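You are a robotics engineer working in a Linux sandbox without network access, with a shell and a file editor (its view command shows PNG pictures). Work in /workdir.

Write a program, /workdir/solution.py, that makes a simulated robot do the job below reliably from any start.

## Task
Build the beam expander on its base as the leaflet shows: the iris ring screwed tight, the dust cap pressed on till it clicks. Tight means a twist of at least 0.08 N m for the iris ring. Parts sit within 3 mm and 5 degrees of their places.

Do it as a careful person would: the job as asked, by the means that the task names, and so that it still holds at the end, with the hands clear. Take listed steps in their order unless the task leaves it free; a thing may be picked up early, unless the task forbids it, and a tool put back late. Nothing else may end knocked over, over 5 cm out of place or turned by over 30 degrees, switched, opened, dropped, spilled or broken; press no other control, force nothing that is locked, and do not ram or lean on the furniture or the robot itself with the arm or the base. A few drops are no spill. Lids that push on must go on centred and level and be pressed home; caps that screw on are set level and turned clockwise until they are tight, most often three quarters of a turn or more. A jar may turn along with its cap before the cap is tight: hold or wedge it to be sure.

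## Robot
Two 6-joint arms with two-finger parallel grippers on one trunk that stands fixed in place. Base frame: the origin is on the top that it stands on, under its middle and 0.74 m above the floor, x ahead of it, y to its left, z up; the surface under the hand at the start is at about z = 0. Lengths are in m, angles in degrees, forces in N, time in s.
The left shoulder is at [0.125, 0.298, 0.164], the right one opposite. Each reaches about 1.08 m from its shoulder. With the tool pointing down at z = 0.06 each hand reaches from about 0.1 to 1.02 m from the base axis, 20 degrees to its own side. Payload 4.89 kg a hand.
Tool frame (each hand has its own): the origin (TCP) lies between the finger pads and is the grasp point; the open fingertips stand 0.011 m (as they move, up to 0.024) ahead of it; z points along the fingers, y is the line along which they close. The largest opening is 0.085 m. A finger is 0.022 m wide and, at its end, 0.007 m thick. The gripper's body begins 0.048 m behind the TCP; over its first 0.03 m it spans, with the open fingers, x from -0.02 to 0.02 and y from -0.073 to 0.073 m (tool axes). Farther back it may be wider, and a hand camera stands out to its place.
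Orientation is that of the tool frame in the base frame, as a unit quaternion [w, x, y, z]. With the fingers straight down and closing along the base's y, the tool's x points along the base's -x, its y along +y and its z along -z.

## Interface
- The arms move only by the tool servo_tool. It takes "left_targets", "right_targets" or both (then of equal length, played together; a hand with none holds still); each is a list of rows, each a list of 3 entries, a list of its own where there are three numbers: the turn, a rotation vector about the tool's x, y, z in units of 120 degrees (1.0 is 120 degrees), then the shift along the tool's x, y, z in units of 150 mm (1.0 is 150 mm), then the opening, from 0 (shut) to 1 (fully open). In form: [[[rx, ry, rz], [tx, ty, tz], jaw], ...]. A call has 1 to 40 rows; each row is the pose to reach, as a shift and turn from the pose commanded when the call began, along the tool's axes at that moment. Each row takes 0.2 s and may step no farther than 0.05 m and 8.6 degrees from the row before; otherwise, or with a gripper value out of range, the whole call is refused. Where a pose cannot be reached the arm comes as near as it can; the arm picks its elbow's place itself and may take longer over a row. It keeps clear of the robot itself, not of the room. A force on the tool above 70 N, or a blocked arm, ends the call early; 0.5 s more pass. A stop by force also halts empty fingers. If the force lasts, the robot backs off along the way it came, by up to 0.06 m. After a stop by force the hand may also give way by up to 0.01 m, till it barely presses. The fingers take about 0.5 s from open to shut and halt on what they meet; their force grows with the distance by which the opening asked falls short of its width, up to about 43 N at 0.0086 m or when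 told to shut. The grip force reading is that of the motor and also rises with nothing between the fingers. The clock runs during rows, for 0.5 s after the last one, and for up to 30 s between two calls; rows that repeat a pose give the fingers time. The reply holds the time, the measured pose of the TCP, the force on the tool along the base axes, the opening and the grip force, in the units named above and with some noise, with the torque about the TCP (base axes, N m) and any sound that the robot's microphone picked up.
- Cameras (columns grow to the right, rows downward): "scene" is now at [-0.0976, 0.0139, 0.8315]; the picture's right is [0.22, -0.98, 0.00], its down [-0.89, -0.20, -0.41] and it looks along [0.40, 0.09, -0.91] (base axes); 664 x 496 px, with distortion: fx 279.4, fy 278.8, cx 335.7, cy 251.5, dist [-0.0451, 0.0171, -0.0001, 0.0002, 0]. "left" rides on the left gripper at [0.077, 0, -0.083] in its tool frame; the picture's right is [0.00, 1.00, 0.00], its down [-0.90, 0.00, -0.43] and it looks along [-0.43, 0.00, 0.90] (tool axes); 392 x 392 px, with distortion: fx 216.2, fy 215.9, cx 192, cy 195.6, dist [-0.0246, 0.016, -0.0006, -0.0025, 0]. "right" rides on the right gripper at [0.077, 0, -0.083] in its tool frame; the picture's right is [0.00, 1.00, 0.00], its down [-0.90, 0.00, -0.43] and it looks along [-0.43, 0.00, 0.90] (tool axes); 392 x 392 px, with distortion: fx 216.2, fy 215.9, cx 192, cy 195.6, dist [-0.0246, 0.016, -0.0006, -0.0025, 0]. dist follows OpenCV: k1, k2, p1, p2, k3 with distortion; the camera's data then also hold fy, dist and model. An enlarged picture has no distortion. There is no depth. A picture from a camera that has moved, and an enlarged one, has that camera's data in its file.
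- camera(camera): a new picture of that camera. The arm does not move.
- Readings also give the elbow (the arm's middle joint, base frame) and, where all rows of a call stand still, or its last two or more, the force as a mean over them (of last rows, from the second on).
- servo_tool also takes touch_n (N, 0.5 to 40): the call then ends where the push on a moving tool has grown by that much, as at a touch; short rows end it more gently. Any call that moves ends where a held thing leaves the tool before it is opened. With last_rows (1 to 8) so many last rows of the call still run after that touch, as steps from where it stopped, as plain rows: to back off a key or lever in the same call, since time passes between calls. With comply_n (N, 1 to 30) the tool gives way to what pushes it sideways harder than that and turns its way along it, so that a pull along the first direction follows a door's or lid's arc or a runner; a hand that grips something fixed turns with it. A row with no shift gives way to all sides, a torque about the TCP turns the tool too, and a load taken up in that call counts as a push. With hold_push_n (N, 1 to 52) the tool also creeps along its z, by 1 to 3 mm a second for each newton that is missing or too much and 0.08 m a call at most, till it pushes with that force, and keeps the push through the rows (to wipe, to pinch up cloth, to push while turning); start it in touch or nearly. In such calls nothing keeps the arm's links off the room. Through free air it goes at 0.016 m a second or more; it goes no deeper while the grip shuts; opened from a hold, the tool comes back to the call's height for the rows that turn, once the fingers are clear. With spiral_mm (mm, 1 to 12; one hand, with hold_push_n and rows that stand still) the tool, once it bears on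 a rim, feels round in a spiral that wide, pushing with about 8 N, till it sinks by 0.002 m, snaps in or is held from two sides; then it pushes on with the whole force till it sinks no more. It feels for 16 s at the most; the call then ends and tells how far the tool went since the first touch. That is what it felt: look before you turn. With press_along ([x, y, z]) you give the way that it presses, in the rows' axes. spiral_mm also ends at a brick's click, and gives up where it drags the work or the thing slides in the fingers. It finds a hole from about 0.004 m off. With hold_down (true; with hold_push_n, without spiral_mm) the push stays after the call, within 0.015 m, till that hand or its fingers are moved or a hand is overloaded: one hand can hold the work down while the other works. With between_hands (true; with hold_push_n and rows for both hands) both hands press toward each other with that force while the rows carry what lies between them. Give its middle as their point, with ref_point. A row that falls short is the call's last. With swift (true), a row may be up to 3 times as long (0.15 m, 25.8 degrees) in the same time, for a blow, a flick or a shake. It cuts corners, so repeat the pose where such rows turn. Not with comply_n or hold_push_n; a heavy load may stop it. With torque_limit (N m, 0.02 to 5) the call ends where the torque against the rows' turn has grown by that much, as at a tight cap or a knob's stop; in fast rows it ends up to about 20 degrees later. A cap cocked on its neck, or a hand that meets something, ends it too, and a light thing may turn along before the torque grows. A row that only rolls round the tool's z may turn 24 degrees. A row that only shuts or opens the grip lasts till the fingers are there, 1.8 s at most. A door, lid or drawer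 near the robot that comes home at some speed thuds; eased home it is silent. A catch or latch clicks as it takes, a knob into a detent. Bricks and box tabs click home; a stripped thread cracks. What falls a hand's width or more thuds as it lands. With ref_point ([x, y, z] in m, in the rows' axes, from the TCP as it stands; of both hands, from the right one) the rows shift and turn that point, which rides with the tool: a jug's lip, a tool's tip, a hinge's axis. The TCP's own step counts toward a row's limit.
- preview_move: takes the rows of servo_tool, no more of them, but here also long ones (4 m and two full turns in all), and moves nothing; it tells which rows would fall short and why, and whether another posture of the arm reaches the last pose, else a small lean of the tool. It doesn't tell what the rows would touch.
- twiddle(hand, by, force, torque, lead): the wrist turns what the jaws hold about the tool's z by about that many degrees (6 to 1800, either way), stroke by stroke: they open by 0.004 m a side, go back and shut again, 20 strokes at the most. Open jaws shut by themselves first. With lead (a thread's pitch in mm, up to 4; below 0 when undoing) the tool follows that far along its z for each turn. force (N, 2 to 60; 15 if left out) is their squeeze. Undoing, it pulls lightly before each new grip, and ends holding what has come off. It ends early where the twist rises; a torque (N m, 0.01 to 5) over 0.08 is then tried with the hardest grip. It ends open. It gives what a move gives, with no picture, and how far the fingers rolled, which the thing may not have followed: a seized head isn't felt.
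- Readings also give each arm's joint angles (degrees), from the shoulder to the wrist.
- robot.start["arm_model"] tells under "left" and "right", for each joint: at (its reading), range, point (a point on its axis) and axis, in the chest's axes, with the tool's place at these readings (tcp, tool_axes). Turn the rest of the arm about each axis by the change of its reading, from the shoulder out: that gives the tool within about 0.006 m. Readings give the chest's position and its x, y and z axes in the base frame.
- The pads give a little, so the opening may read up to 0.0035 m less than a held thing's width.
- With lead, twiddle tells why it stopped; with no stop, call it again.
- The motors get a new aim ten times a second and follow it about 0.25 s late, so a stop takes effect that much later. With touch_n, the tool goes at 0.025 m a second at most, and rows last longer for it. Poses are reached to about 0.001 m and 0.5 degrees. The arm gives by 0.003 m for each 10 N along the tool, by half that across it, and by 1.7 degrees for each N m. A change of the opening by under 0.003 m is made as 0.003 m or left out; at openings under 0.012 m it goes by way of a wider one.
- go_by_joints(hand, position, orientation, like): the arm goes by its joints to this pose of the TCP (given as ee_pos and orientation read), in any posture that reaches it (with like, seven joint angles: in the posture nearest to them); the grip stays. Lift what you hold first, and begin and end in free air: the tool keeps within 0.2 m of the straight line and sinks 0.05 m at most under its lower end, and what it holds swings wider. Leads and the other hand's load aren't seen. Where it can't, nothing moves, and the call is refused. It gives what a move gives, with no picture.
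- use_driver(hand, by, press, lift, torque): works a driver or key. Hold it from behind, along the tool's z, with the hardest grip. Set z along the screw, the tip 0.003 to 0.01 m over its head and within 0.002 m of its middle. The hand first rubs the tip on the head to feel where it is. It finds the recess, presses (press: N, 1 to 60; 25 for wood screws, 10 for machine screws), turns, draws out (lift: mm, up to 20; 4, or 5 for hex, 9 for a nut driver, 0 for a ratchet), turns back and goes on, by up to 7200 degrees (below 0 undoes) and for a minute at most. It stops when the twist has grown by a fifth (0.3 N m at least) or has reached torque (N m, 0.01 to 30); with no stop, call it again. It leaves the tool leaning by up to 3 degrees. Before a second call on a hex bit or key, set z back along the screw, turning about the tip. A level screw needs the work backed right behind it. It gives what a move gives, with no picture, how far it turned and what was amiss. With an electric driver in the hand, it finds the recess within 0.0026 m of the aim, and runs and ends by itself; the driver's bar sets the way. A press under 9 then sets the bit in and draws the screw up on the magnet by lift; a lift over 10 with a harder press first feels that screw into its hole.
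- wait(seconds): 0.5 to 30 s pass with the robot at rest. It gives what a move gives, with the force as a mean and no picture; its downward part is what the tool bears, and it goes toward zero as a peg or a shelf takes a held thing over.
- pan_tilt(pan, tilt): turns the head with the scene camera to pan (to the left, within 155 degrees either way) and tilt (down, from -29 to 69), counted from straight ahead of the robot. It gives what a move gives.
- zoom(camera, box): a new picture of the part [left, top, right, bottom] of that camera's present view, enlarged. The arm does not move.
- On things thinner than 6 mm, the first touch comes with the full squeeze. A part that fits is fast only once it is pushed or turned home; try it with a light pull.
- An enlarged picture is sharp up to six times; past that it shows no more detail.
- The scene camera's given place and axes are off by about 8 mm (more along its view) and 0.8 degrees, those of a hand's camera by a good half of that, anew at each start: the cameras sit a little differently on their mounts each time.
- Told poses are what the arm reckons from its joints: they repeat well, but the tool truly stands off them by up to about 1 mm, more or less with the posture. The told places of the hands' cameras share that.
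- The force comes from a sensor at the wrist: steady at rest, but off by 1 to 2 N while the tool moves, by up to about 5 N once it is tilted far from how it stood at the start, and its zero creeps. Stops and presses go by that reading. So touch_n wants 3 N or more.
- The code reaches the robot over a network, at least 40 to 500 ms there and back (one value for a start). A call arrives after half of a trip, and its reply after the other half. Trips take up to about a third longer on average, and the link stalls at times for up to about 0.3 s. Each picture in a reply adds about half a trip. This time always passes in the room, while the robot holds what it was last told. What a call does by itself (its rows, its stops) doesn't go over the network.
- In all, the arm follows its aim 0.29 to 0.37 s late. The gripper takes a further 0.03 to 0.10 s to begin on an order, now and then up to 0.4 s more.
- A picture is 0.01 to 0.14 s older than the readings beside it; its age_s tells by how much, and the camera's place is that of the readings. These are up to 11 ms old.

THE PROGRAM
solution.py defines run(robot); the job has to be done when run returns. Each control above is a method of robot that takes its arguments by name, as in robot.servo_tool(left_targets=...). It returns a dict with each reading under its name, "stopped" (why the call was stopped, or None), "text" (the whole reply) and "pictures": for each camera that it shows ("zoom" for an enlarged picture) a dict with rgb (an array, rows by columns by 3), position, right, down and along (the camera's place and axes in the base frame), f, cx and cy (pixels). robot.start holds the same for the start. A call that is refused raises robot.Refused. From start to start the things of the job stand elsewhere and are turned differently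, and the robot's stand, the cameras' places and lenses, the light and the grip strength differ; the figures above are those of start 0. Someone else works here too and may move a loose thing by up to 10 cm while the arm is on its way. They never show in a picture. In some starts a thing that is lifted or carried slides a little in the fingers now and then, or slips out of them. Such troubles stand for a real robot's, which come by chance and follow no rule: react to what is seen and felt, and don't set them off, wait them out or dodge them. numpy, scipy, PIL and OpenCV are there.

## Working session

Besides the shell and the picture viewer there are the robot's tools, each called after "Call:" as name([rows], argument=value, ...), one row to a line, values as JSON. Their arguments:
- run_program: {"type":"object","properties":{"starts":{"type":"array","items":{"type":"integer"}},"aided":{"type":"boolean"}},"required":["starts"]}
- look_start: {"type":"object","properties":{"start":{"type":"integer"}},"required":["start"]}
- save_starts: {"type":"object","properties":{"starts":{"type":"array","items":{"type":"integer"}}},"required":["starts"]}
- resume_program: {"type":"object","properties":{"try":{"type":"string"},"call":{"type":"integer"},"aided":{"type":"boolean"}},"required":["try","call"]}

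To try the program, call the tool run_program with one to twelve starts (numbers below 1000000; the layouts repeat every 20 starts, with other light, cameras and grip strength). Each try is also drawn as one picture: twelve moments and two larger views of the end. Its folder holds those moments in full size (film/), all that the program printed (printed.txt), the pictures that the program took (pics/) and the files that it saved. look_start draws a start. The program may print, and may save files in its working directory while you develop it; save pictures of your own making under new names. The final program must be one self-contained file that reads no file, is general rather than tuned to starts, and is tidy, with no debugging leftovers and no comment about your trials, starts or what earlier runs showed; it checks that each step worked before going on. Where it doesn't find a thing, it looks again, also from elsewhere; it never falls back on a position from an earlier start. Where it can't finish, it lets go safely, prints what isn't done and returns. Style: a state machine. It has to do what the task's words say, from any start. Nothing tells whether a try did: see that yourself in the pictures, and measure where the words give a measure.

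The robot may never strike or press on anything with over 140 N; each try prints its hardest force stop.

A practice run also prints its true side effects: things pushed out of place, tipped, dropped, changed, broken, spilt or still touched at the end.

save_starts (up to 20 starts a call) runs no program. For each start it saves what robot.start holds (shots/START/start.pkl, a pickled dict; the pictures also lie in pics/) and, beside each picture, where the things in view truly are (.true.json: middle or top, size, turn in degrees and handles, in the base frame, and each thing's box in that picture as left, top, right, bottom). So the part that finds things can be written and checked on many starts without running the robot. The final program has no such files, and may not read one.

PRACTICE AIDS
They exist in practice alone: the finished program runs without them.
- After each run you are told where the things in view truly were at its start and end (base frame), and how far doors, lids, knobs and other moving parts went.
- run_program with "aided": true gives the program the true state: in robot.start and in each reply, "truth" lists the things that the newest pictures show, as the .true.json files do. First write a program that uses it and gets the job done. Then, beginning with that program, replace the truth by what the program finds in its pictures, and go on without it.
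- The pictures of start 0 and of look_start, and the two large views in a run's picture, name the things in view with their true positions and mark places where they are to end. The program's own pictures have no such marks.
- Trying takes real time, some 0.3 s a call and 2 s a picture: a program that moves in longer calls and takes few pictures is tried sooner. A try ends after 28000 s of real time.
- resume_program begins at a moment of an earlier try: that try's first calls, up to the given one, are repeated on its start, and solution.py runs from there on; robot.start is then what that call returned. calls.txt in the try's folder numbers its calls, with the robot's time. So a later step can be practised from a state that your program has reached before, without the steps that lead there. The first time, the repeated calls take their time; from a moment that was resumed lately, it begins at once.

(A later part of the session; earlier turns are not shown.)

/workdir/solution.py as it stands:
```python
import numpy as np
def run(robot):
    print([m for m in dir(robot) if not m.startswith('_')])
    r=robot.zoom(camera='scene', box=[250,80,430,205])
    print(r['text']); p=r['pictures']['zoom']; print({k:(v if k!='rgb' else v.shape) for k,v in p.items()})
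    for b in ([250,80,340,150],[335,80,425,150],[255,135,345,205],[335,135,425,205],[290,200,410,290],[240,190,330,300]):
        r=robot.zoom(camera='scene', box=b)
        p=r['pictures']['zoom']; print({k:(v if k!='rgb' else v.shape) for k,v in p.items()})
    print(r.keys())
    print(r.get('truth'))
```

Call:
run_program(starts=[3], aided=true)

```text
start 3: the program ran to its end; ended at 1 s after 7 calls; force stops 0; side effects: none; picture: runs/002_start3/film.png
truly, at the start (base frame, m): fibre port base middle [0.277, -0.005, 0.027], turned 106.0 degrees; cage rod middle [0.373, 0.2, 0.067], turned -102.0 degrees; cage rod middle [0.365, 0.167, 0.067], turned -102.0 degrees; cage rod middle [0.358, 0.133, 0.067], turned -102.0 degrees; cage rod middle [0.351, 0.1, 0.067], turned -102.0 degrees; green lens cell middle [0.169, 0.078, 0.007], turned 119.0 degrees; short lens tube middle [0.248, 0.233, 0.008], turned -56.0 degrees; red cage plate middle [0.204, 0.139, 0.006], turned -7.0 degrees; gold waveplate cell middle [0.161, -0.072, 0.007], turned -58.0 degrees; long lens tube middle [0.402, -0.082, 0.015], turned -102.0 degrees; blue cage plate middle [0.27, -0.318, 0.006], turned -37.0 degrees; purple lens cell middle [0.189, -0.242, 0.007], turned -55.0 degrees; short lens tube middle [0.139, -0.122, 0.008], turned 84.0 degrees; silver end plate middle [0.393, 0.001, 0.01], turned -148.0 degrees; iris ring middle [0.347, -0.162, 0.011], turned 109.0 degrees; dust cap middle [0.292, -0.166, 0.007], turned -177.0 degrees
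truly, at the end (base frame, m): fibre port base middle [0.277, -0.005, 0.027], turned 106.0 degrees; cage rod middle [0.373, 0.2, 0.067], turned -102.0 degrees; cage rod middle [0.365, 0.167, 0.067], turned -102.0 degrees; cage rod middle [0.358, 0.133, 0.067], turned -102.0 degrees; cage rod middle [0.351, 0.1, 0.067], turned -102.0 degrees; green lens cell middle [0.169, 0.078, 0.007], turned 119.0 degrees; short lens tube middle [0.248, 0.233, 0.008], turned -56.0 degrees; red cage plate middle [0.204, 0.139, 0.006], turned -7.0 degrees; gold waveplate cell middle [0.161, -0.072, 0.007], turned -58.0 degrees; long lens tube middle [0.402, -0.082, 0.015], turned -102.0 degrees; blue cage plate middle [0.27, -0.318, 0.006], turned -37.0 degrees; purple lens cell middle [0.189, -0.242, 0.007], turned -55.0 degrees; short lens tube middle [0.139, -0.122, 0.008], turned 84.0 degrees; silver end plate middle [0.393, 0.001, 0.01], turned -148.0 degrees; iris ring middle [0.347, -0.162, 0.011], turned 109.0 degrees; dust cap middle [0.292, -0.166, 0.007], turned -177.0 degrees
0.0031, -0.9117]), 'f': 1460.7, 'cx': 561.1, 'cy': 278.4, 'age_s': 0.047, 'rgb': (498, 664, 3)}
dict_keys(['stopped', 'text', '4.49 times; it has an f, cx and cy of its own', 'truth', 'pictures'])
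[{'name': 'fibre port base', 'centre': [0.277, -0.005, 0.027], 'size': [0.11, 0.11, 0.054], 'yaw': 106.0, 'tilt': 0, 'foot_top_z': [0.0, 0.054]}, {'name': 'cage rod', 'centre': [0.373, 0.2, 0.067], 'size': [0.006, 0.006, 0.125], 'yaw': -102.0, 'tilt': 0, 'foot_top_z': [0.004, 0.129]}, {'name': 'cage rod', 'centre': [0.365, 0.167, 0.067], 'size': [0.006, 0.006, 0.125], 'yaw': -102.0, 'tilt': 0, 'foot_top_z': [0.004, 0.129]}, {'name': 'cage rod', 'centre': [0.358, 0.133, 0.067], 'size': [0.006, 0.006, 0.125], 'yaw': -102.0, 'tilt': 0, 'foot_top_z': [0.004, 0.129]}, {'name': 'cage rod', 'centre': [0.351, 0.1, 0.067], 'size': [0.006, 0.006, 0.125], 'yaw': -102.0, 'tilt': 0, 'foot_top_z': [0.004, 0.129]}, {'name': 'green lens cell', 'centre': [0.169, 0.078, 0.007], 'size': [0.025, 0.025, 0.014], 'yaw': 119.0, 'tilt': 0, 'foot_top_z': [0.0, 0.014]}, {'name': 'short lens tube', 'centre': [0.248, 0.233, 0.008], 'size': [0.03, 0.03, 0.015], 'yaw': -56.0, 'tilt': 0, 'foot_top_z': [0.0, 0.015]}, {'name': 'red cage plate', 'centre': [0.204, 0.139, 0.006], 'size': [0.041, 0.041, 0.013], 'yaw': -7.0, 'tilt': 0, 'foot_top_z': [0.0, 0.013]}, {'name': 'gold waveplate cell', 'centre': [0.161, -0.072, 0.007], 'size': [0.025, 0.025, 0.014], 'yaw': -58.0, 'tilt': 0, 'foot_top_z': [0.0, 0.014]}, {'name': 'long lens tube', 'centre': [0.402, -0.082, 0.015], 'size': [0.03, 0.03, 0.03], 'yaw': -102.0, 'tilt': 0, 'foot_top_z': [0.0, 0.03]}, {'name': 'blue cage plate', 'centre': [0.27, -0.318, 0.006], 'size': [0.041, 0.041, 0.013], 'yaw': -37.0, 'tilt': 0, 'foot_top_z': [0.0, 0.013]}, {'name': 'purple lens cell', 'centre': [0.189, -0.242, 0.007], 'size': [0.025, 0.025, 0.014], 'yaw': -55.0, 'tilt': 0, 'foot_top_z': [0.0, 0.014]}, {'name': 'short lens tube', 'centre': [0.139, -0.122, 0.008], 'size':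 [0.03, 0.03, 0.015], 'yaw': 84.0, 'tilt': 0, 'foot_top_z': [0.0, 0.015]}, {'name': 'silver end plate', 'centre': [0.393, 0.001, 0.01], 'size': [0.041, 0.041, 0.02], 'yaw': -148.0, 'tilt': 0, 'foot_top_z': [0.0, 0.02]}, {'name': 'iris ring', 'centre': [0.347, -0.162, 0.011], 'size': [0.034, 0.034, 0.021], 'yaw': 109.0, 'tilt': 0, 'foot_top_z': [0.0, 0.021]}, {'name': 'dust cap', 'centre': [0.292, -0.166, 0.007], 'size': [0.032, 0.032, 0.013], 'yaw': -177.0, 'tilt': 0, 'foot_top_z': [0.0, 0.013]}]
```

```bash
cd /workdir; ls -R runs/002_start3; cat runs/002_start3/calls.txt; head -c 2500 runs/002_start3/printed.txt; python3 -c "
from PIL import Image
import glob
fs=sorted(glob.glob('runs/002_start3/pics/*zoom*.png'))
print(fs)
ims=[Image.open(f) for f in fs]
W=Image.new('RGB',(1328,1040))
for i in range(4): W.paste(ims[i+1],((i%2)*664,(i//2)*520))
W.save('pics/leaf.png')
W=Image.new('RGB',(1328,520))
for i in range(2): W.paste(ims[i+5],((i%2)*664,(i//2)*520))
W.save('pics/parts.png')
"
```

```text
runs/002_start3:
calls.txt
film
film.png
pics
printed.txt
solution.py

runs/002_start3/film:
00_0s.png
01_0s.png
02_0s.png
03_0s.png
04_0s.png
05_0s.png
06_1s.png
07_1s.png
08_1s.png
09_1s.png
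10_1s.png
11_1s.png

runs/002_start3/pics:
000_left.json
000_left.png
000_right.json
000_right.png
000_scene.json
000_scene.png
001_zoom.json
001_zoom.png
002_zoom.json
002_zoom.png
003_zoom.json
003_zoom.png
004_zoom.json
004_zoom.png
005_zoom.json
005_zoom.png
006_zoom.json
006_zoom.png
007_zoom.json
007_zoom.png
1 0.1 s zoom
2 0.2 s zoom
3 0.3 s zoom
4 0.4 s zoom
5 0.6 s zoom
6 0.7 s zoom
7 0.8 s zoom
['Refused', 'start']
3.64 times; it has an f, cx and cy of its own
{'position': array([-9.590e-02, -5.000e-04,  8.316e-01]), 'right': array([-0.0076, -1.    ,  0.    ]), 'down': array([-0.9117,  0.007 , -0.4108]), 'along': array([ 0.4108, -0.0031, -0.9117]), 'f': 1181.9, 'cx': 316.0, 'cy': 650.8, 'age_s': 0.039, 'rgb': (498, 664, 3)}
{'position': array([-9.590e-02, -5.000e-04,  8.316e-01]), 'right': array([-0.0076, -1.    ,  0.    ]), 'down': array([-0.9117,  0.007 , -0.4108]), 'along': array([ 0.4108, -0.0031, -0.9117]), 'f': 2244.1, 'cx': 617.1, 'cy': 1203.2, 'age_s': 0.036, 'rgb': (498, 664, 3)}
{'position': array([-9.590e-02, -5.000e-04,  8.316e-01]), 'right': array([-0.0076, -1.    ,  0.    ]), 'down': array([-0.9117,  0.007 , -0.4108]), 'along': array([ 0.4108, -0.0031, -0.9117]), 'f': 2244.1, 'cx': 22.0, 'cy': 1203.2, 'age_s': 0.033, 'rgb': (498, 664, 3)}
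{'position': array([-9.590e-02, -5.000e-04,  8.316e-01]), 'right': array([-0.0076, -1.    ,  0.    ]), 'down': array([-0.9117,  0.007 , -0.4108]), 'along': array([ 0.4108, -0.0031, -0.9117]), 'f': 2278.3, 'cx': 584.4, 'cy': 825.0, 'age_s': 0.03, 'rgb': (498, 664, 3)}
{'position': array([-9.590e-02, -5.000e-04,  8.316e-01]), 'right': array([-0.0076, -1.    ,  0.    ]), 'down': array([-0.9117,  0.007 , -0.4108]), 'along': array([ 0.4108, -0.0031, -0.9117]), 'f': 2278.3, 'cx': 18.7, 'cy': 825.0, 'age_s': 0.04, 'rgb': (498, 664, 3)}
{'position': array([-9.590e-02, -5.000e-04,  8.316e-01]), 'right': array([-0.0076, -1.    ,  0.    ]), 'down': array([-0.9117,  0.007 , -0.4108]), 'along': array([ 0.4108, -0.0031, -0.9117]), 'f': 1789.9, 'cx': 252.9, 'cy': 284.9, 'age_s': 0.037, 'rgb': (498, 664, 3)}
{'position': array([-9.590e-02, -5.000e-04,  8.316e-01]), 'right': array([-0.0076, -1.    ,  0.    ]), 'down': array([-0.9117,  0.007 , -0.4108]), 'along': array([ 0.4108, -0.0031, -0.9117]), 'f': 1460.7, 'cx': 561.1, 'cy': 278.4, 'age_s': 0.047, 'rgb': (498, 664, 3)}
dict_keys(['stopped', 'text', '4.49 times; it has an f, cx and cy of its own', 'truth', 'pictures'])
[{'name': 'fibre port base', 'centre': [0.277, -0.005, 0.027], 'size': [0.11, 0.11, 0.054], 'yaw': 106.0, 'tilt': 0, 'foot_top_z': [0.0, 0.054]}, {'name': 'cage rod', 'centre': [0.373, 0.2, 0.067], 'size': [0.006, 0.006, 0.125], 'yaw': -102.0, 'tilt': 0, 'foot_top_z': [0.004, 0.129]}, {'name': 'cage rod', 'centre': [0.365, 0.167, 0.067], 'size': [0.006, 0.006, 0.125], 'yaw': -102.0, 'tilt': 0, 'foot_top_z': [0.004, 0.129]}, {'name': 'cage rod', 'c['runs/002_start3/pics/001_zoom.png', 'runs/002_start3/pics/002_zoom.png', 'runs/002_start3/pics/003_zoom.png', 'runs/002_start3/pics/004_zoom.png', 'runs/002_start3/pics/005_zoom.png',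 'runs/002_start3/pics/006_zoom.png', 'runs/002_start3/pics/007_zoom.png']
```

View /workdir/pics/leaf.png

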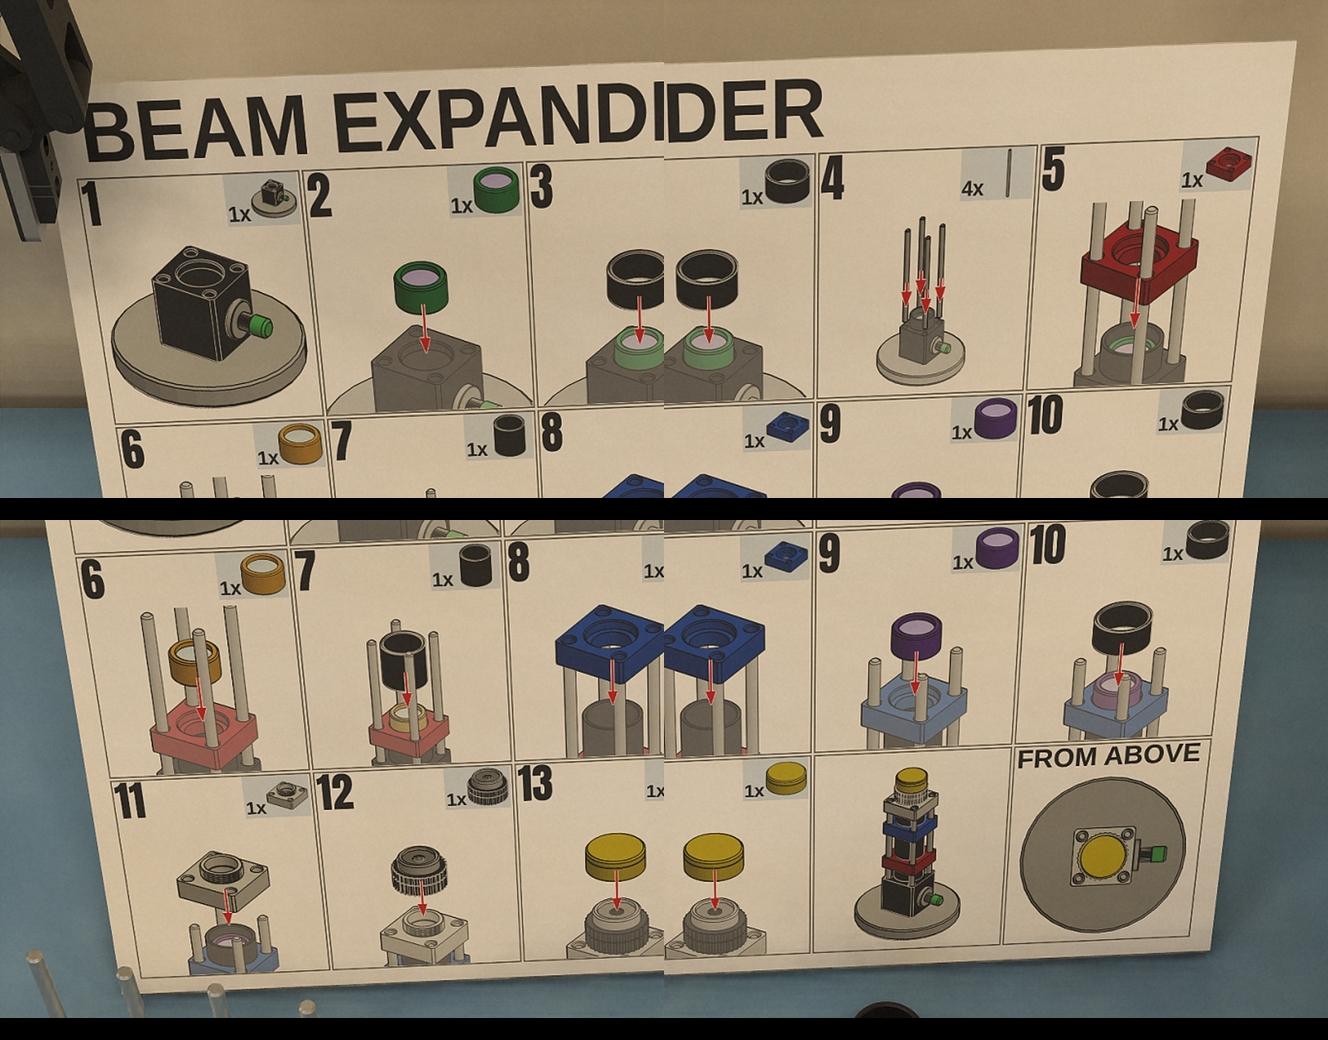

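View /workdir/pics/parts.png

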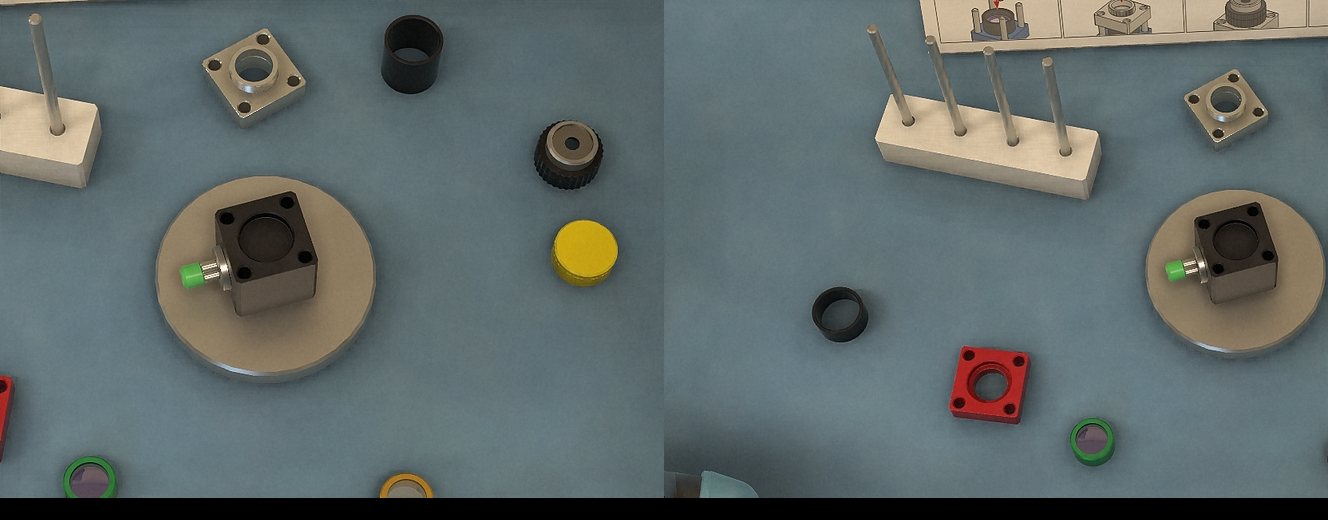

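```bash
cd /workdir; python3 -c "
import pickle, numpy as np
from PIL import Image
W=np.zeros((4*300,3*480,3),np.uint8)
for i,s in enumerate(range(8,20)):
    d=pickle.load(open(f'shots/{s}/start.pkl','rb'))
    im=d['pictures']['scene']['rgb'][60:360,92:572]
    W[(i//3)*300:(i//3)*300+300,(i%3)*480:(i%3)*480+480]=im
Image.fromarray(W).save(f'pics/mrest.png')
"
python3 - <<'EOF'
import json, pickle, numpy as np
for s in range(20):
    d=pickle.load(open(f'/workdir/shots/{s}/start.pkl','rb'))
    th={}
    for c in ('scene','left','right'):
        for o in json.load(open(f'/workdir/shots/{s}/pics/000_{c}.true.json'))['things']:
            th[(o['name'],tuple(o['centre']))]=o
    th=list(th.values())
    b=[o for o in th if o['name'].startswith('fibre')][0]
    parts=[o for o in th if o['name'] not in ('fibre port base','cage rod','expander leaflet')]
    rods=[o for o in th if o['name']=='cage rod']
    lf=[o for o in th if 'leaflet' in o['name']]
    P=np.array([o['centre'][:2] for o in parts]);R=np.array([o['centre'][:2] for o in rods]);B=np.array(b['centre'][:2])
    D=np.linalg.norm(P[:,None]-P[None],axis=2)+np.eye(len(P))
    print(s,len(parts),'base',B,'pp %.3f'%D.min(),'pb %.3f'%np.linalg.norm(P-B,axis=1).min(),'pr %.3f'%np.linalg.norm(P[:,None]-R[None],axis=2).min(),'rb %.3f'%np.linalg.norm(R-B,axis=1).min(),'x',P[:,0].min(),P[:,0].max(),'y',P[:,1].min(),P[:,1].max(),'mast %.3f'%np.linalg.norm(P,axis=1).min(),[(o['centre'],o['yaw']) for o in lf], 'f',d['pictures']['scene']['f'],d['pictures']['left']['f'],d['pictures']['right']['f'], d['left_ee_pos'], d['right_ee_pos'], d['chest position'], d['arm_model']['left']['point'][0])
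EOF
```

```text
0 11 base [0.155 0.068] pp 0.074 pb 0.135 pr 0.077 rb 0.238 x 0.126 0.416 y -0.229 0.452 mast 0.176 [] f 279.4 216.2 216.2 [0.4225, 0.461, 0.3005] [0.4741, -0.0002, 0.2506] [0.0001, 0.0001, 0.1639] [0.06, 0.42, 0.0]
1 11 base [0.183 0.041] pp 0.075 pb 0.155 pr 0.098 rb 0.216 x 0.12 0.44 y -0.396 0.236 mast 0.161 [] f 271.5 216.2 216.2 [0.5474, 0.1223, 0.3526] [0.504, -0.3259, 0.3254] [0.0001, -0.0003, 0.1638] [0.06, 0.42, 0.0]
2 11 base [ 0.416 -0.145] pp 0.067 pb 0.150 pr 0.121 rb 0.271 x 0.145 0.367 y -0.403 0.211 mast 0.146 [] f 285.9 216.2 216.2 [0.5514, 0.104, 0.2969] [0.5936, -0.4271, 0.2969] [0.0001, -0.0, 0.1641] [0.06, 0.42, 0.0]
3 11 base [ 0.277 -0.005] pp 0.055 pb 0.116 pr 0.108 rb 0.128 x 0.139 0.402 y -0.318 0.233 mast 0.176 [] f 325.0 216.2 216.2 [0.5073, 0.24, 0.288] [0.5944, -0.2832, 0.3297] [0.0001, 0.0001, 0.164] [0.06, 0.42, 0.0]
4 11 base [ 0.294 -0.025] pp 0.066 pb 0.139 pr 0.074 rb 0.145 x 0.06 0.338 y -0.356 0.303 mast 0.118 [] f 271.5 216.2 216.2 [0.5059, 0.2429, 0.3485] [0.5665, -0.2016, 0.3258] [-0.0001, -0.0001, 0.164] [0.06, 0.42, 0.0]
5 11 base [ 0.338 -0.043] pp 0.086 pb 0.110 pr 0.131 rb 0.166 x 0.151 0.489 y -0.349 0.353 mast 0.186 [] f 353.2 216.2 216.2 [0.5402, 0.1511, 0.2603] [0.5952, -0.3068, 0.2664] [-0.0001, -0.0001, 0.1641] [0.06, 0.42, 0.0]
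6 10 base [ 0.357 -0.059] pp 0.064 pb 0.143 pr 0.180 rb 0.218 x 0.073 0.463 y -0.374 0.249 mast 0.101 [([0.555, -0.061, 0.133], -87.0)] f 326.0 216.2 216.2 [0.6156, 0.0817, 0.2947] [0.6091, -0.3751, 0.3402] [-0.0001, -0.0, 0.1639] [0.06, 0.42, 0.0]
7 10 base [ 0.161 -0.045] pp 0.075 pb 0.138 pr 0.080 rb 0.178 x 0.111 0.449 y -0.339 0.35 mast 0.183 [([0.537, -0.067, 0.133], -89.0)] f 292.7 216.2 216.2 [0.5101, 0.2335, 0.3108] [0.5279, -0.1894, 0.2609] [-0.0001, -0.0, 0.1639] [0.06, 0.42, 0.0]
8 11 base [0.305 0.08 ] pp 0.079 pb 0.096 pr 0.101 rb 0.214 x 0.152 0.415 y -0.237 0.451 mast 0.160 [] f 299.8 216.2 216.2 [0.4614, 0.4209, 0.3339] [0.557, -0.0706, 0.3326] [-0.0, 0.0, 0.164] [0.06, 0.42, 0.0]
9 11 base [0.23  0.086] pp 0.074 pb 0.109 pr 0.101 rb 0.193 x 0.124 0.442 y -0.301 0.313 mast 0.222 [] f 325.1 216.2 216.2 [0.6146, 0.3239, 0.2816] [0.5848, -0.2229, 0.2507] [-0.0, -0.0001, 0.1641] [0.06, 0.42, 0.0]
10 11 base [0.242 0.084] pp 0.059 pb 0.126 pr 0.089 rb 0.118 x 0.124 0.386 y -0.434 0.207 mast 0.144 [] f 337.7 216.2 216.2 [0.5303, 0.1826, 0.3289] [0.6375, -0.3395, 0.2869] [0.0001, -0.0, 0.164] [0.06, 0.42, 0.0]
11 10 base [ 0.226 -0.186] pp 0.077 pb 0.125 pr 0.063 rb 0.324 x 0.089 0.398 y -0.343 0.332 mast 0.183 [([0.591, 0.023, 0.133], -92.0)] f 287.6 216.2 216.2 [0.5599, 0.0364, 0.3204] [0.5901, -0.524, 0.3487] [0.0001, 0.0, 0.164] [0.06, 0.42, 0.0]
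12 11 base [0.16  0.119] pp 0.055 pb 0.131 pr 0.085 rb 0.234 x 0.19 0.511 y -0.391 0.351 mast 0.201 [] f 323.4 216.2 216.2 [0.5344, 0.1719, 0.2964] [0.5075, -0.2394, 0.353] [-0.0, 0.0, 0.1639] [0.06, 0.42, 0.0]
13 11 base [0.213 0.03 ] pp 0.053 pb 0.151 pr 0.101 rb 0.213 x 0.116 0.42 y -0.39 0.343 mast 0.160 [] f 295.1 216.2 216.2 [0.5393, 0.481, 0.285] [0.5462, -0.128, 0.3074] [-0.0001, -0.0001, 0.1639] [0.06, 0.42, 0.0]
14 11 base [ 0.211 -0.043] pp 0.061 pb 0.107 pr 0.068 rb 0.262 x 0.153 0.434 y -0.38 0.259 mast 0.228 [] f 266.2 216.2 216.2 [0.5421, 0.1433, 0.3403] [0.4733, -0.3009, 0.3522] [0.0001, 0.0001, 0.1642] [0.06, 0.42, 0.0]
15 11 base [ 0.127 -0.108] pp 0.082 pb 0.222 pr 0.124 rb 0.369 x 0.303 0.472 y -0.517 0.287 mast 0.333 [] f 335.6 216.2 216.2 [0.5586, 0.052, 0.2726] [0.5036, -0.4714, 0.2663] [-0.0001, 0.0002, 0.164] [0.06, 0.42, 0.0]
16 11 base [0.168 0.046] pp 0.060 pb 0.118 pr 0.099 rb 0.202 x 0.098 0.416 y -0.363 0.22 mast 0.219 [] f 306.9 216.2 216.2 [0.6222, 0.2117, 0.2868] [0.585, -0.3781, 0.3118] [-0.0002, 0.0, 0.164] [0.06, 0.42, 0.0]
17 11 base [0.415 0.072] pp 0.055 pb 0.113 pr 0.103 rb 0.134 x 0.119 0.474 y -0.262 0.362 mast 0.184 [] f 279.5 216.2 216.2 [0.5549, 0.2702, 0.2634] [0.547, -0.1213, 0.2989] [-0.0001, 0.0003, 0.1641] [0.06, 0.42, 0.0]
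18 10 base [0.28  0.045] pp 0.085 pb 0.131 pr 0.076 rb 0.148 x 0.112 0.532 y -0.268 0.205 mast 0.112 [([0.578, 0.089, 0.133], -91.0)] f 298.4 216.2 216.2 [0.5281, 0.5178, 0.3152] [0.5566, -0.0708, 0.2742] [0.0001, 0.0001, 0.1639] [0.06, 0.42, 0.0]
19 11 base [ 0.311 -0.03 ] pp 0.079 pb 0.113 pr 0.081 rb 0.160 x 0.146 0.435 y -0.418 0.235 mast 0.162 [] f 304.9 216.2 216.2 [0.538, 0.1596, 0.3393] [0.4928, -0.2685, 0.3496] [0.0001, 0.0, 0.1641] [0.06, 0.42, 0.0]
```

View /workdir/pics/mrest.png

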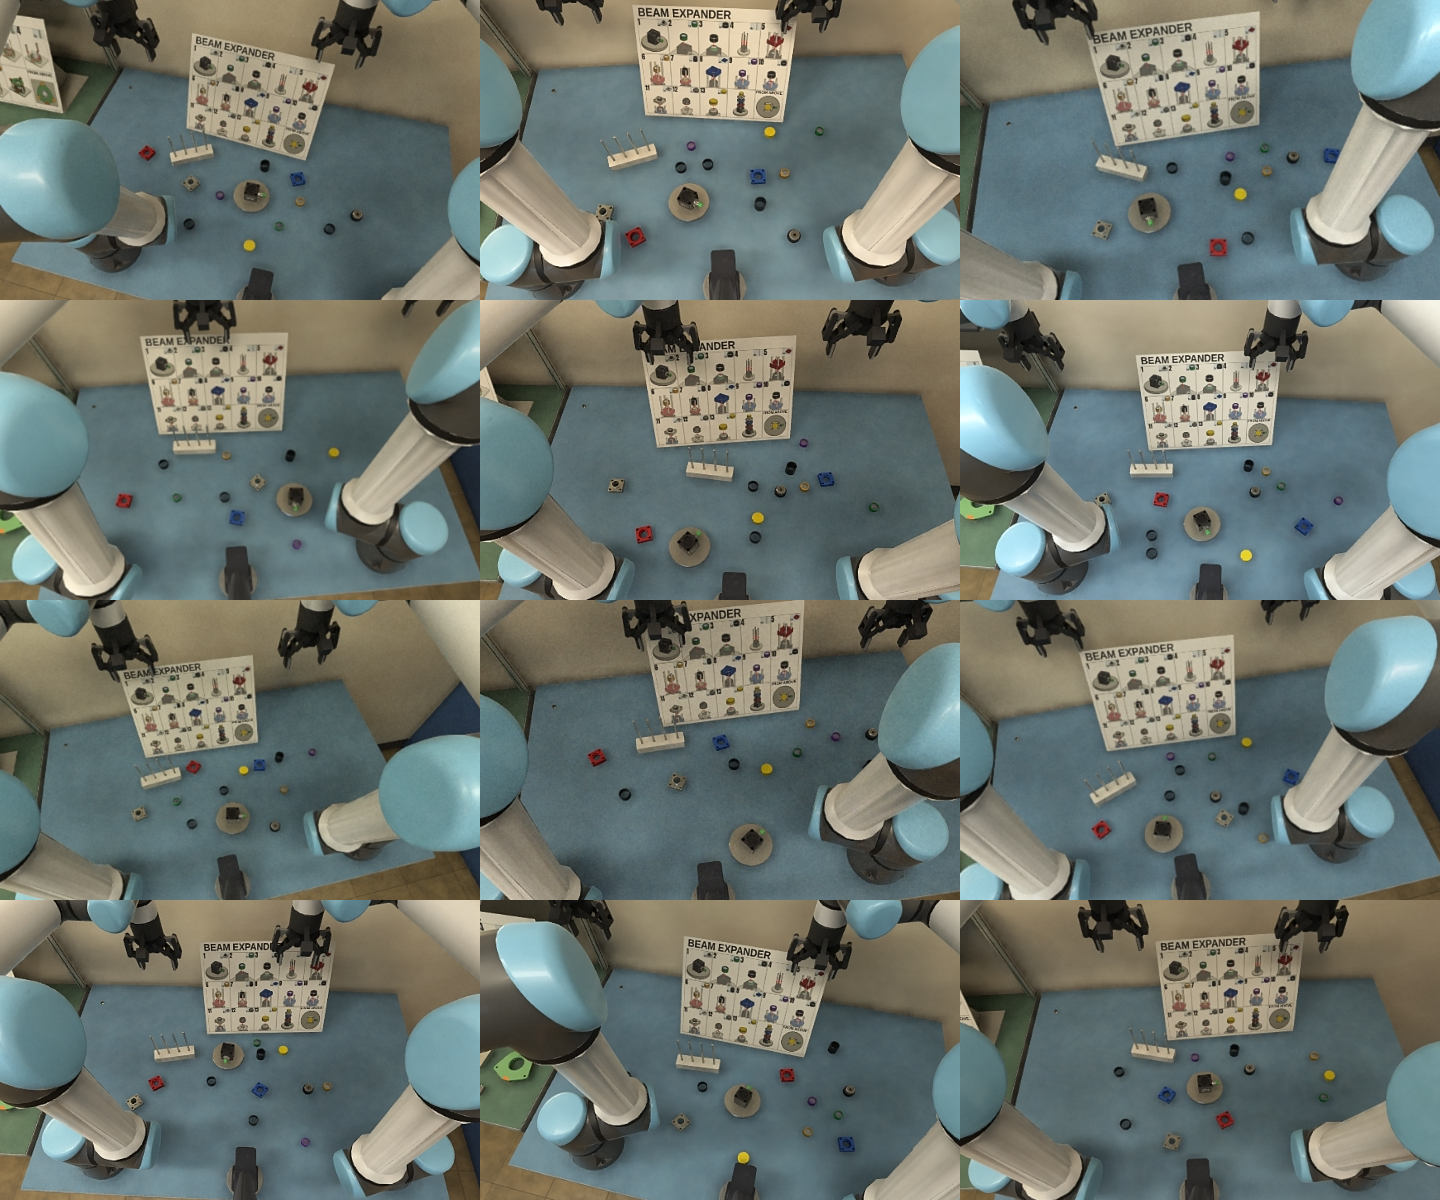

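```bash
mkdir -p /workdir/dev && cd /workdir/dev && cat > lib0.py <<'EOF'
import numpy as np, pickle, time
from scipy.spatial.transform import Rotation as Rot
CAM_P=np.array([0.077,0,-0.083])
def Rq(q): return Rot.from_quat([q[1],q[2],q[3],q[0]]).as_matrix()
def down(yaw,tilt=0): return Rot.from_euler('z',yaw,degrees=True).as_matrix()@np.diag([-1.,1,-1])@Rot.from_euler('y',tilt,degrees=True).as_matrix()
class B:
    def __init__(s,robot):
        s.r=robot; s.last=dict(robot.start); s.jaw={'left':1.,'right':1.}; s.log=[]
        s.cmd={h:s.pose(h) for h in s.jaw}
    def pose(s,h): return np.array(s.last[h+'_ee_pos']),Rq(s.last[h+'_orientation'])
    def upd(s,r): s.last.update(r); return r
    def move(s,h,p=None,R=None,jaw=None,step=0.04,rstep=8,extra=0,**kw):
        p0,R0=s.pose(h) if kw.pop('meas',True) else s.cmd[h]
        p=p0 if p is None else np.array(p,float); R=R0 if R is None else R
        if jaw is not None: s.jaw[h]=jaw
        t=R0.T@(p-p0); rv=Rot.from_matrix(R0.T@R).as_rotvec(degrees=True)
        n=int(max(1,np.ceil(np.linalg.norm(t)/step),np.ceil(np.linalg.norm(rv)/rstep)))
        assert n+extra<=40,n
        rows=[[list(rv*min(1,k/n)/120),list(t*min(1,k/n)/.15),s.jaw[h]] for k in range(1,n+1+extra)]
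        r=s.upd(s.r.servo_tool(**{h+'_targets':rows},**kw))
        s.cmd[h]=(p,R)
        p1,R1=s.pose(h)
        print(h,'t',r['t'],'err mm',np.round((p1-p)*1000,2),'deg',np.round(Rot.from_matrix(R1@R.T).as_rotvec(degrees=True),2),'F',r[h+'_wrist_force'],'M',r[h+'_moment'],'w',r[h+'_width'],r[h+'_gripper_force'],r['stopped'],list(r['pictures']))
        return r
    def zoom_at(s,h,P,half,tag,cam=None):
        p,R=s.pose(h)
        c=s.r.start['pictures'][h] if cam is None else cam
        q=R.T@(np.array(P)-p)-CAM_P
        a=q@[-0.4314,0,0.9022]; u=192+216.2*q[1]/a; v=195.6+215.9*(q@[-0.9022,0,-0.4314])/a
        w=max(32.6,216*half/a)
        u=np.clip(u,w,391-w); v=np.clip(v,w,391-w)
        r=s.r.zoom(camera=h,box=[int(u-w),int(v-w),int(u+w),int(v+w)])
        pic=r['pictures']['zoom']
        s.log.append(dict(tag=tag,hand=h,pic=pic,p=p,R=R,P=P,w=s.last[h+'_width']))
        print(len(s.log)-1,tag,r['text'][:30],pic['rgb'].shape)
        return pic
    def save(s): pickle.dump(s.log,open('log.pkl','wb'))
EOF
cat > e1.py <<'EOF'
def run(robot):
    b=B(robot); T={o['name']:np.array(o['centre']) for o in robot.start['truth']}
    base=T['fibre port base'].copy(); base[2]=0.054
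    t0=time.time()
    r=b.move('right',[0.35,-0.2,0.25],down(0)); print(r['text']); print(time.time()-t0)
    b.move('left',[0.4,0.45,0.3],down(0))
    def view(P,yaw,dist,tilt,half,tag):
        R=down(yaw,tilt)
        p=P-R@(CAM_P+dist*np.array([-0.4314,0,0.9022]))
        b.move('right',p,R)
        b.zoom_at('right',P,half,tag)
    for yaw,tilt in ((0,0),(60,0),(120,0),(180,0),(90,25),(0,25),(0,-20)):
        view(base,yaw,0.16,tilt,0.032,'base')
    print(time.time()-t0)
    for n,h in (('silver end plate',.02),('long lens tube',.03),('iris ring',.021),('dust cap',.013),('blue cage plate',.013),('purple lens cell',.014),('short lens tube',.015)):
        P=T[n].copy(); P[2]=h
        p,R=b.pose('right'); b.move('right',p+[0,0,.06],R)
        for yaw,tilt in ((45,25),(45,-15)):
            view(P,yaw,0.16,tilt,0.028,n)
    print(time.time()-t0)
    b.save()
EOF
cat lib0.py e1.py > ../solution.py
```

```text
(no output)
```

Call:
run_program(starts=[3], aided=true)

```text
start 3: the program ran to its end; ended at 56 s after 51 calls; force stops 0; side effects: none; picture: runs/003_start3/film.png
truly, at the start (base frame, m): fibre port base middle [0.277, -0.005, 0.027], turned 106.0 degrees; cage rod middle [0.373, 0.2, 0.067], turned -102.0 degrees; cage rod middle [0.365, 0.167, 0.067], turned -102.0 degrees; cage rod middle [0.358, 0.133, 0.067], turned -102.0 degrees; cage rod middle [0.351, 0.1, 0.067], turned -102.0 degrees; green lens cell middle [0.169, 0.078, 0.007], turned 119.0 degrees; short lens tube middle [0.248, 0.233, 0.008], turned -56.0 degrees; red cage plate middle [0.204, 0.139, 0.006], turned -7.0 degrees; gold waveplate cell middle [0.161, -0.072, 0.007], turned -58.0 degrees; long lens tube middle [0.402, -0.082, 0.015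], turned -102.0 degrees; blue cage plate middle [0.27, -0.318, 0.006], turned -37.0 degrees; purple lens cell middle [0.189, -0.242, 0.007], turned -55.0 degrees; short lens tube middle [0.139, -0.122, 0.008], turned 84.0 degrees; silver end plate middle [0.393, 0.001, 0.01], turned -148.0 degrees; iris ring middle [0.347, -0.162, 0.011], turned 109.0 degrees; dust cap middle [0.292, -0.166, 0.007], turned -177.0 degrees
truly, at the end (base frame, m): fibre port base middle [0.277, -0.005, 0.027], turned 106.0 degrees; cage rod middle [0.373, 0.2, 0.067], turned -102.0 degrees; cage rod middle [0.365, 0.167, 0.067], turned -102.0 degrees; cage rod middle [0.358, 0.133, 0.067], turned -102.0 degrees; cage rod middle [0.351, 0.1, 0.067], turned -102.0 degrees; green lens cell middle [0.169, 0.078, 0.007], turned 119.0 degrees; short lens tube middle [0.248, 0.233, 0.008], turned -56.0 degrees; red cage plate middle [0.204, 0.139, 0.006], turned -7.0 degrees; gold waveplate cell middle [0.161, -0.072, 0.007], turned -58.0 degrees; long lens tube middle [0.402, -0.082, 0.015], turned -102.0 degrees; blue cage plate middle [0.27, -0.318, 0.006], turned -37.0 degrees; purple lens cell middle [0.189, -0.242, 0.007], turned -55.0 degrees; short lens tube middle [0.139, -0.122, 0.008], turned 84.0 degrees; silver end plate middle [0.393, 0.001, 0.01], turned -148.0 degrees; iris ring middle [0.347, -0.162, 0.011], turned 109.0 degrees; dust cap middle [0.292, -0.166, 0.007], turned -177.0 degrees
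 an (392, 392, 3)
right t 33.0 err mm [-0.1 -0.2 -0.6] deg [-0.04  0.1   0.01] F [-0.5, 1.1, 1.1] M [-0.17, -0.05, -0.02] w 0.0851 0.0 None []
right t 34.6 err mm [-0.05 -0.35  0.27] deg [-0.24 -0.1  -0.01] F [0.5, -1.5, -1.5] M [0.13, 0.15, -0.07] w 0.0851 0.2 None []
11 iris ring 5.15 times; it has an f, cx an (392, 392, 3)
right t 36.6 err mm [0.38 0.48 0.07] deg [ 0.12 -0.25 -0.06] F [-0.1, 0.9, 1.0] M [-0.13, 0.01, -0.03] w 0.0851 0.1 None []
12 iris ring 5.14 times; it has an f, cx an (392, 392, 3)
right t 37.8 err mm [-0.3 -0.3 -0.4] deg [-0.04  0.1   0.01] F [-0.1, 0.8, 0.6] M [-0.12, 0.0, -0.02] w 0.0851 0.0 None []
right t 39.7 err mm [ 0.25  0.55 -0.03] deg [0.09 0.04 0.02] F [0.4, -1.1, -1.3] M [0.09, 0.11, -0.03] w 0.0851 0.1 None []
13 dust cap 5.14 times; it has an f, cx an (392, 392, 3)
right t 41.5 err mm [-0.32 -0.22 -0.53] deg [ 0.12 -0.25 -0.06] F [-0.1, 0.9, 1.4] M [-0.17, 0.03, -0.02] w 0.0851 0.0 None []
14 dust cap 5.14 times; it has an f, cx an (392, 392, 3)
right t 42.7 err mm [0.4 0.  0.8] deg [0. 0. 0.] F [-0.5, 1.0, 0.6] M [-0.14, -0.05, -0.03] w 0.0851 0.0 None []
right t 44.5 err mm [ 0.25  0.05 -0.33] deg [ 0.13  0.18 -0.12] F [0.1, -0.4, -1.4] M [0.0, 0.1, -0.01] w 0.0851 0.0 None []
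15 blue cage plate 5.14 times; it has an f, cx an (392, 392, 3)
right t 46.5 err mm [ 5.98  5.78 -1.93] deg [-6.08  5.9   0.21] F [0.1, 0.3, 0.7] M [-0.03, 0.04, 0.0] w 0.0851 0.0 None []
16 blue cage plate 5.13 times; it has an f, cx an (392, 392, 3)
right t 47.8 err mm [0.  0.2 0.2] deg [0. 0. 0.] F [-0.2, 0.4, -0.2] M [-0.06, -0.04, -0.01] w 0.0851 0.0 None []
right t 49.4 err mm [-0.35 -0.05 -0.33] deg [-0.26 -0.11 -0.12] F [0.0, -0.6, -1.1] M [0.03, 0.07, -0.01] w 0.0851 0.1 None []
17 purple lens cell 5.21 times; it has an f, cx an (392, 392, 3)
right t 51.2 err mm [ 8.98  8.98 -3.23] deg [-8.44  8.65  0.05] F [0.4, 0.7, -0.1] M [-0.1, 0.07, 0.0] w 0.0851 0.0 None []
18 purple lens cell 5.07 times; it has an f, cx an (392, 392, 3)
right t 52.4 err mm [0.7 0.3 1. ] deg [ 0.04 -0.11 -0.  ] F [0.2, 0.1, -0.2] M [-0.01, 0.02, 0.0] w 0.0851 0.1 None []
right t 54.0 err mm [-0.55 -0.35 -0.93] deg [-0.14  0.09  0.2 ] F [0.2, -1.2, -1.2] M [0.11, 0.11, -0.04] w 0.0851 0.1 None []
19 short lens tube 5.13 times; it has an f, cx an (392, 392, 3)
right t 56.3 err mm [0.08 0.08 1.07] deg [ 0.09 -0.14 -0.16] F [-0.1, 1.1, 1.2] M [-0.21, 0.02, -0.04] w 0.0851 0.0 None []
20 short lens tube 5.21 times; it has an f, cx an (392, 392, 3)
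31.264363288879395
```

```bash
cd /workdir; ls runs/003_start3; head -50 runs/003_start3/printed.txt; cat > dev/mont.py <<'EOF'
import sys,pickle,numpy as np,cv2
def mont(ims,cols,out,scale=1,gamma=1.0):
    h=max(i.shape[0] for i in ims); w=max(i.shape[1] for i in ims)
    rows=(len(ims)+cols-1)//cols
    W=np.zeros((rows*h,cols*w,3),np.uint8)
    for k,i in enumerate(ims): W[(k//cols)*h:(k//cols)*h+i.shape[0],(k%cols)*w:(k%cols)*w+i.shape[1]]=i
    if gamma!=1: W=(255*(W/255.)**gamma).astype(np.uint8)
    if scale!=1: W=cv2.resize(W,None,fx=scale,fy=scale,interpolation=cv2.INTER_CUBIC if scale>1 else cv2.INTER_AREA)
    cv2.imwrite(out,W[...,::-1])
EOF
cd dev; python3 -c "
from mont import *
L=pickle.load(open('../runs/003_start3/log.pkl','rb'))
mont([l['pic']['rgb'] for l in L[:7]],4,'../pics/a.png',gamma=0.6)
mont([l['pic']['rgb'] for l in L[7:19]],4,'../pics/b.png',gamma=0.6)
"
```

```text
calls.txt
film
film.png
log.pkl
pics
printed.txt
solution.py
right t 2.0 err mm [0.  0.4 0.3] deg [-0.11 -0.23  0.  ] F [0.1, 0.4, 0.3] M [-0.04, 0.02, 0.0] w 0.0851 0.0 None []
t: 2.0
left_ee_pos: [0.5073, 0.2399, 0.2879]
left_orientation: [0.0, 0.0, 1.0, 0.0]
left_wrist_force: [0.1, 0.0, 0.1]
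left_moment: [0.01, 0.02, -0.01]
left_width: 0.0851
left_gripper_force: 0.1
left_joint angles: [5.8, -3.3, 0.0, 101.9, 98.6, 90.0, 5.8]
left_elbow: [0.0351, 0.4148, 0.5881]
right_ee_pos: [0.35, -0.1996, 0.2503]
right_orientation: [0.002, 0.0, 1.0, -0.001]
right_wrist_force: [0.1, 0.4, 0.3]
right_moment: [-0.04, 0.02, 0.0]
right_width: 0.0851
right_gripper_force: 0.0
right_joint angles: [15.8, -20.3, 0.0, 120.7, 100.6, 90.2, 15.7]
right_elbow: [-0.0842, -0.453, 0.5629]
right joints allow a turn about the tool's z of: [160.0, -190.0]
chest position: [0.0001, 0.0001, 0.164]
chest axes: [[1.0, -0.0001, 0.0], [0.0001, 1.0, 0.0], [0.0, 0.0, 1.0]]
head pan, tilt: [-0.4, 65.7]
0.9240505695343018
left t 3.9 err mm [-0.7  0.   0.2] deg [-0.23 -0.23  0.  ] F [-0.1, 0.6, -0.6] M [-0.07, -0.01, -0.02] w 0.0851 0.1 None []
right t 6.0 err mm [-1.18  0.3  -0.55] deg [-0.34 -0.11  0.  ] F [0.6, 0.2, 0.5] M [-0.02, 0.09, 0.02] w 0.0851 0.1 None []
0 base 4.49 times; it has an f, cx an (392, 392, 3)
right t 8.4 err mm [ 0.91 -0.71  0.15] deg [0.24 0.27 0.1 ] F [0.6, -0.2, -0.1] M [0.05, 0.1, 0.02] w 0.0851 0.0 None []
1 base 4.49 times; it has an f, cx an (392, 392, 3)
right t 10.8 err mm [0.29 0.29 0.05] deg [ 0.2  -0.11 -0.1 ] F [0.5, 0.1, 0.3] M [-0.02, 0.06, 0.01] w 0.0851 0.0 None []
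2 base 4.49 times; it has an f, cx an (392, 392, 3)
right t 13.2 err mm [-0.52 -0.3   0.45] deg [-0.23 -0.11  0.23] F [0.4, 0.6, 0.1] M [-0.07, 0.07, 0.01] w 0.0851 0.1 None []
3 base 4.54 times; it has an f, cx an (392, 392, 3)
right t 16.5 err mm [ 0.7   0.24 -0.43] deg [ 0.17 -0.02 -0.08] F [-0.1, -0.8, -0.1] M [0.06, -0.04, 0.03] w 0.0851 0.1 None []
4 base 4.48 times; it has an f, cx an (392, 392, 3)
right t 19.7 err mm [-0.06  0.2  -0.43] deg [-0.14  0.07 -0.09] F [0.4, 0.2, -1.8] M [0.01, 0.22, 0.01] w 0.0851 0.0 None []
5 base 4.48 times; it has an f, cx an (392, 392, 3)
right t 21.7 err mm [-0.61 -0.5   0.82] deg [0.   0.19 0.  ] F [-0.6, 0.5, 1.3] M [-0.07, -0.03, -0.01] w 0.0851 0.0 None []
6 base 4.54 times; it has an f, cx an (392, 392, 3)
11.857255220413208
right t 22.9 err mm [-0.4  0.3  0.2] deg [ 0.11 -0.    0.02] F [-0.5, 0.6, 1.1] M [-0.1, -0.03, -0.03] w 0.0851 0.0 None []
right t 25.2 err mm [ 0.95 -0.35 -0.23] deg [ 0.07  0.03 -0.08] F [0.9, -1.5, -1.4] M [0.14, 0.19, -0.09] w 0.0851 0.1 None []
7 silver end plate 5.21 times; it has an f, cx an (392, 392, 3)
right t 26.9 err mm [-0.52  0.58  0.57] deg [ 0.23 -0.2  -0.15] F [0.0, 0.6, 0.9] M [-0.09, 0.02, 0.0] w 0.0851 0.1 None []
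8 silver end plate 5.14 times; it has an f, cx an (392, 392, 3)
right t 28.1 err mm [-0.1 -0.1 -0.3] deg [-0.21  0.16  0.1 ] F [-0.2, 0.6, 1.0] M [-0.12, -0.01, -0.01] w 0.0851 0.1 None []
right t 30.0 err mm [ 0.65 -0.45  0.07] deg [-0.03 -0.25  0.08] F [0.5, -1.3, -1.4] M [0.12, 0.15, -0.05] w 0.0851 0.0 None []
9 long lens tube 5.13 times; it has an f, cx an (392, 392, 3)
right t 31.8 err mm [-0.02  0.88  0.57] deg [0.03 0.21 0.08] F [-0.1, 0.7, 1.1] M [-0.12, 0.01, -0.01] w 0.0851 0.1 None []
10 long lens tube 5.14 times; it has an f, cx an (392, 392, 3)
right t 33.0 err mm [-0.1 -0.2 -0.6] deg [-0.04  0.1   0.01] F [-0.5, 1.1, 1.1] M [-0.17, -0.05, -0.02] w 0.0851 0.0 None []
```

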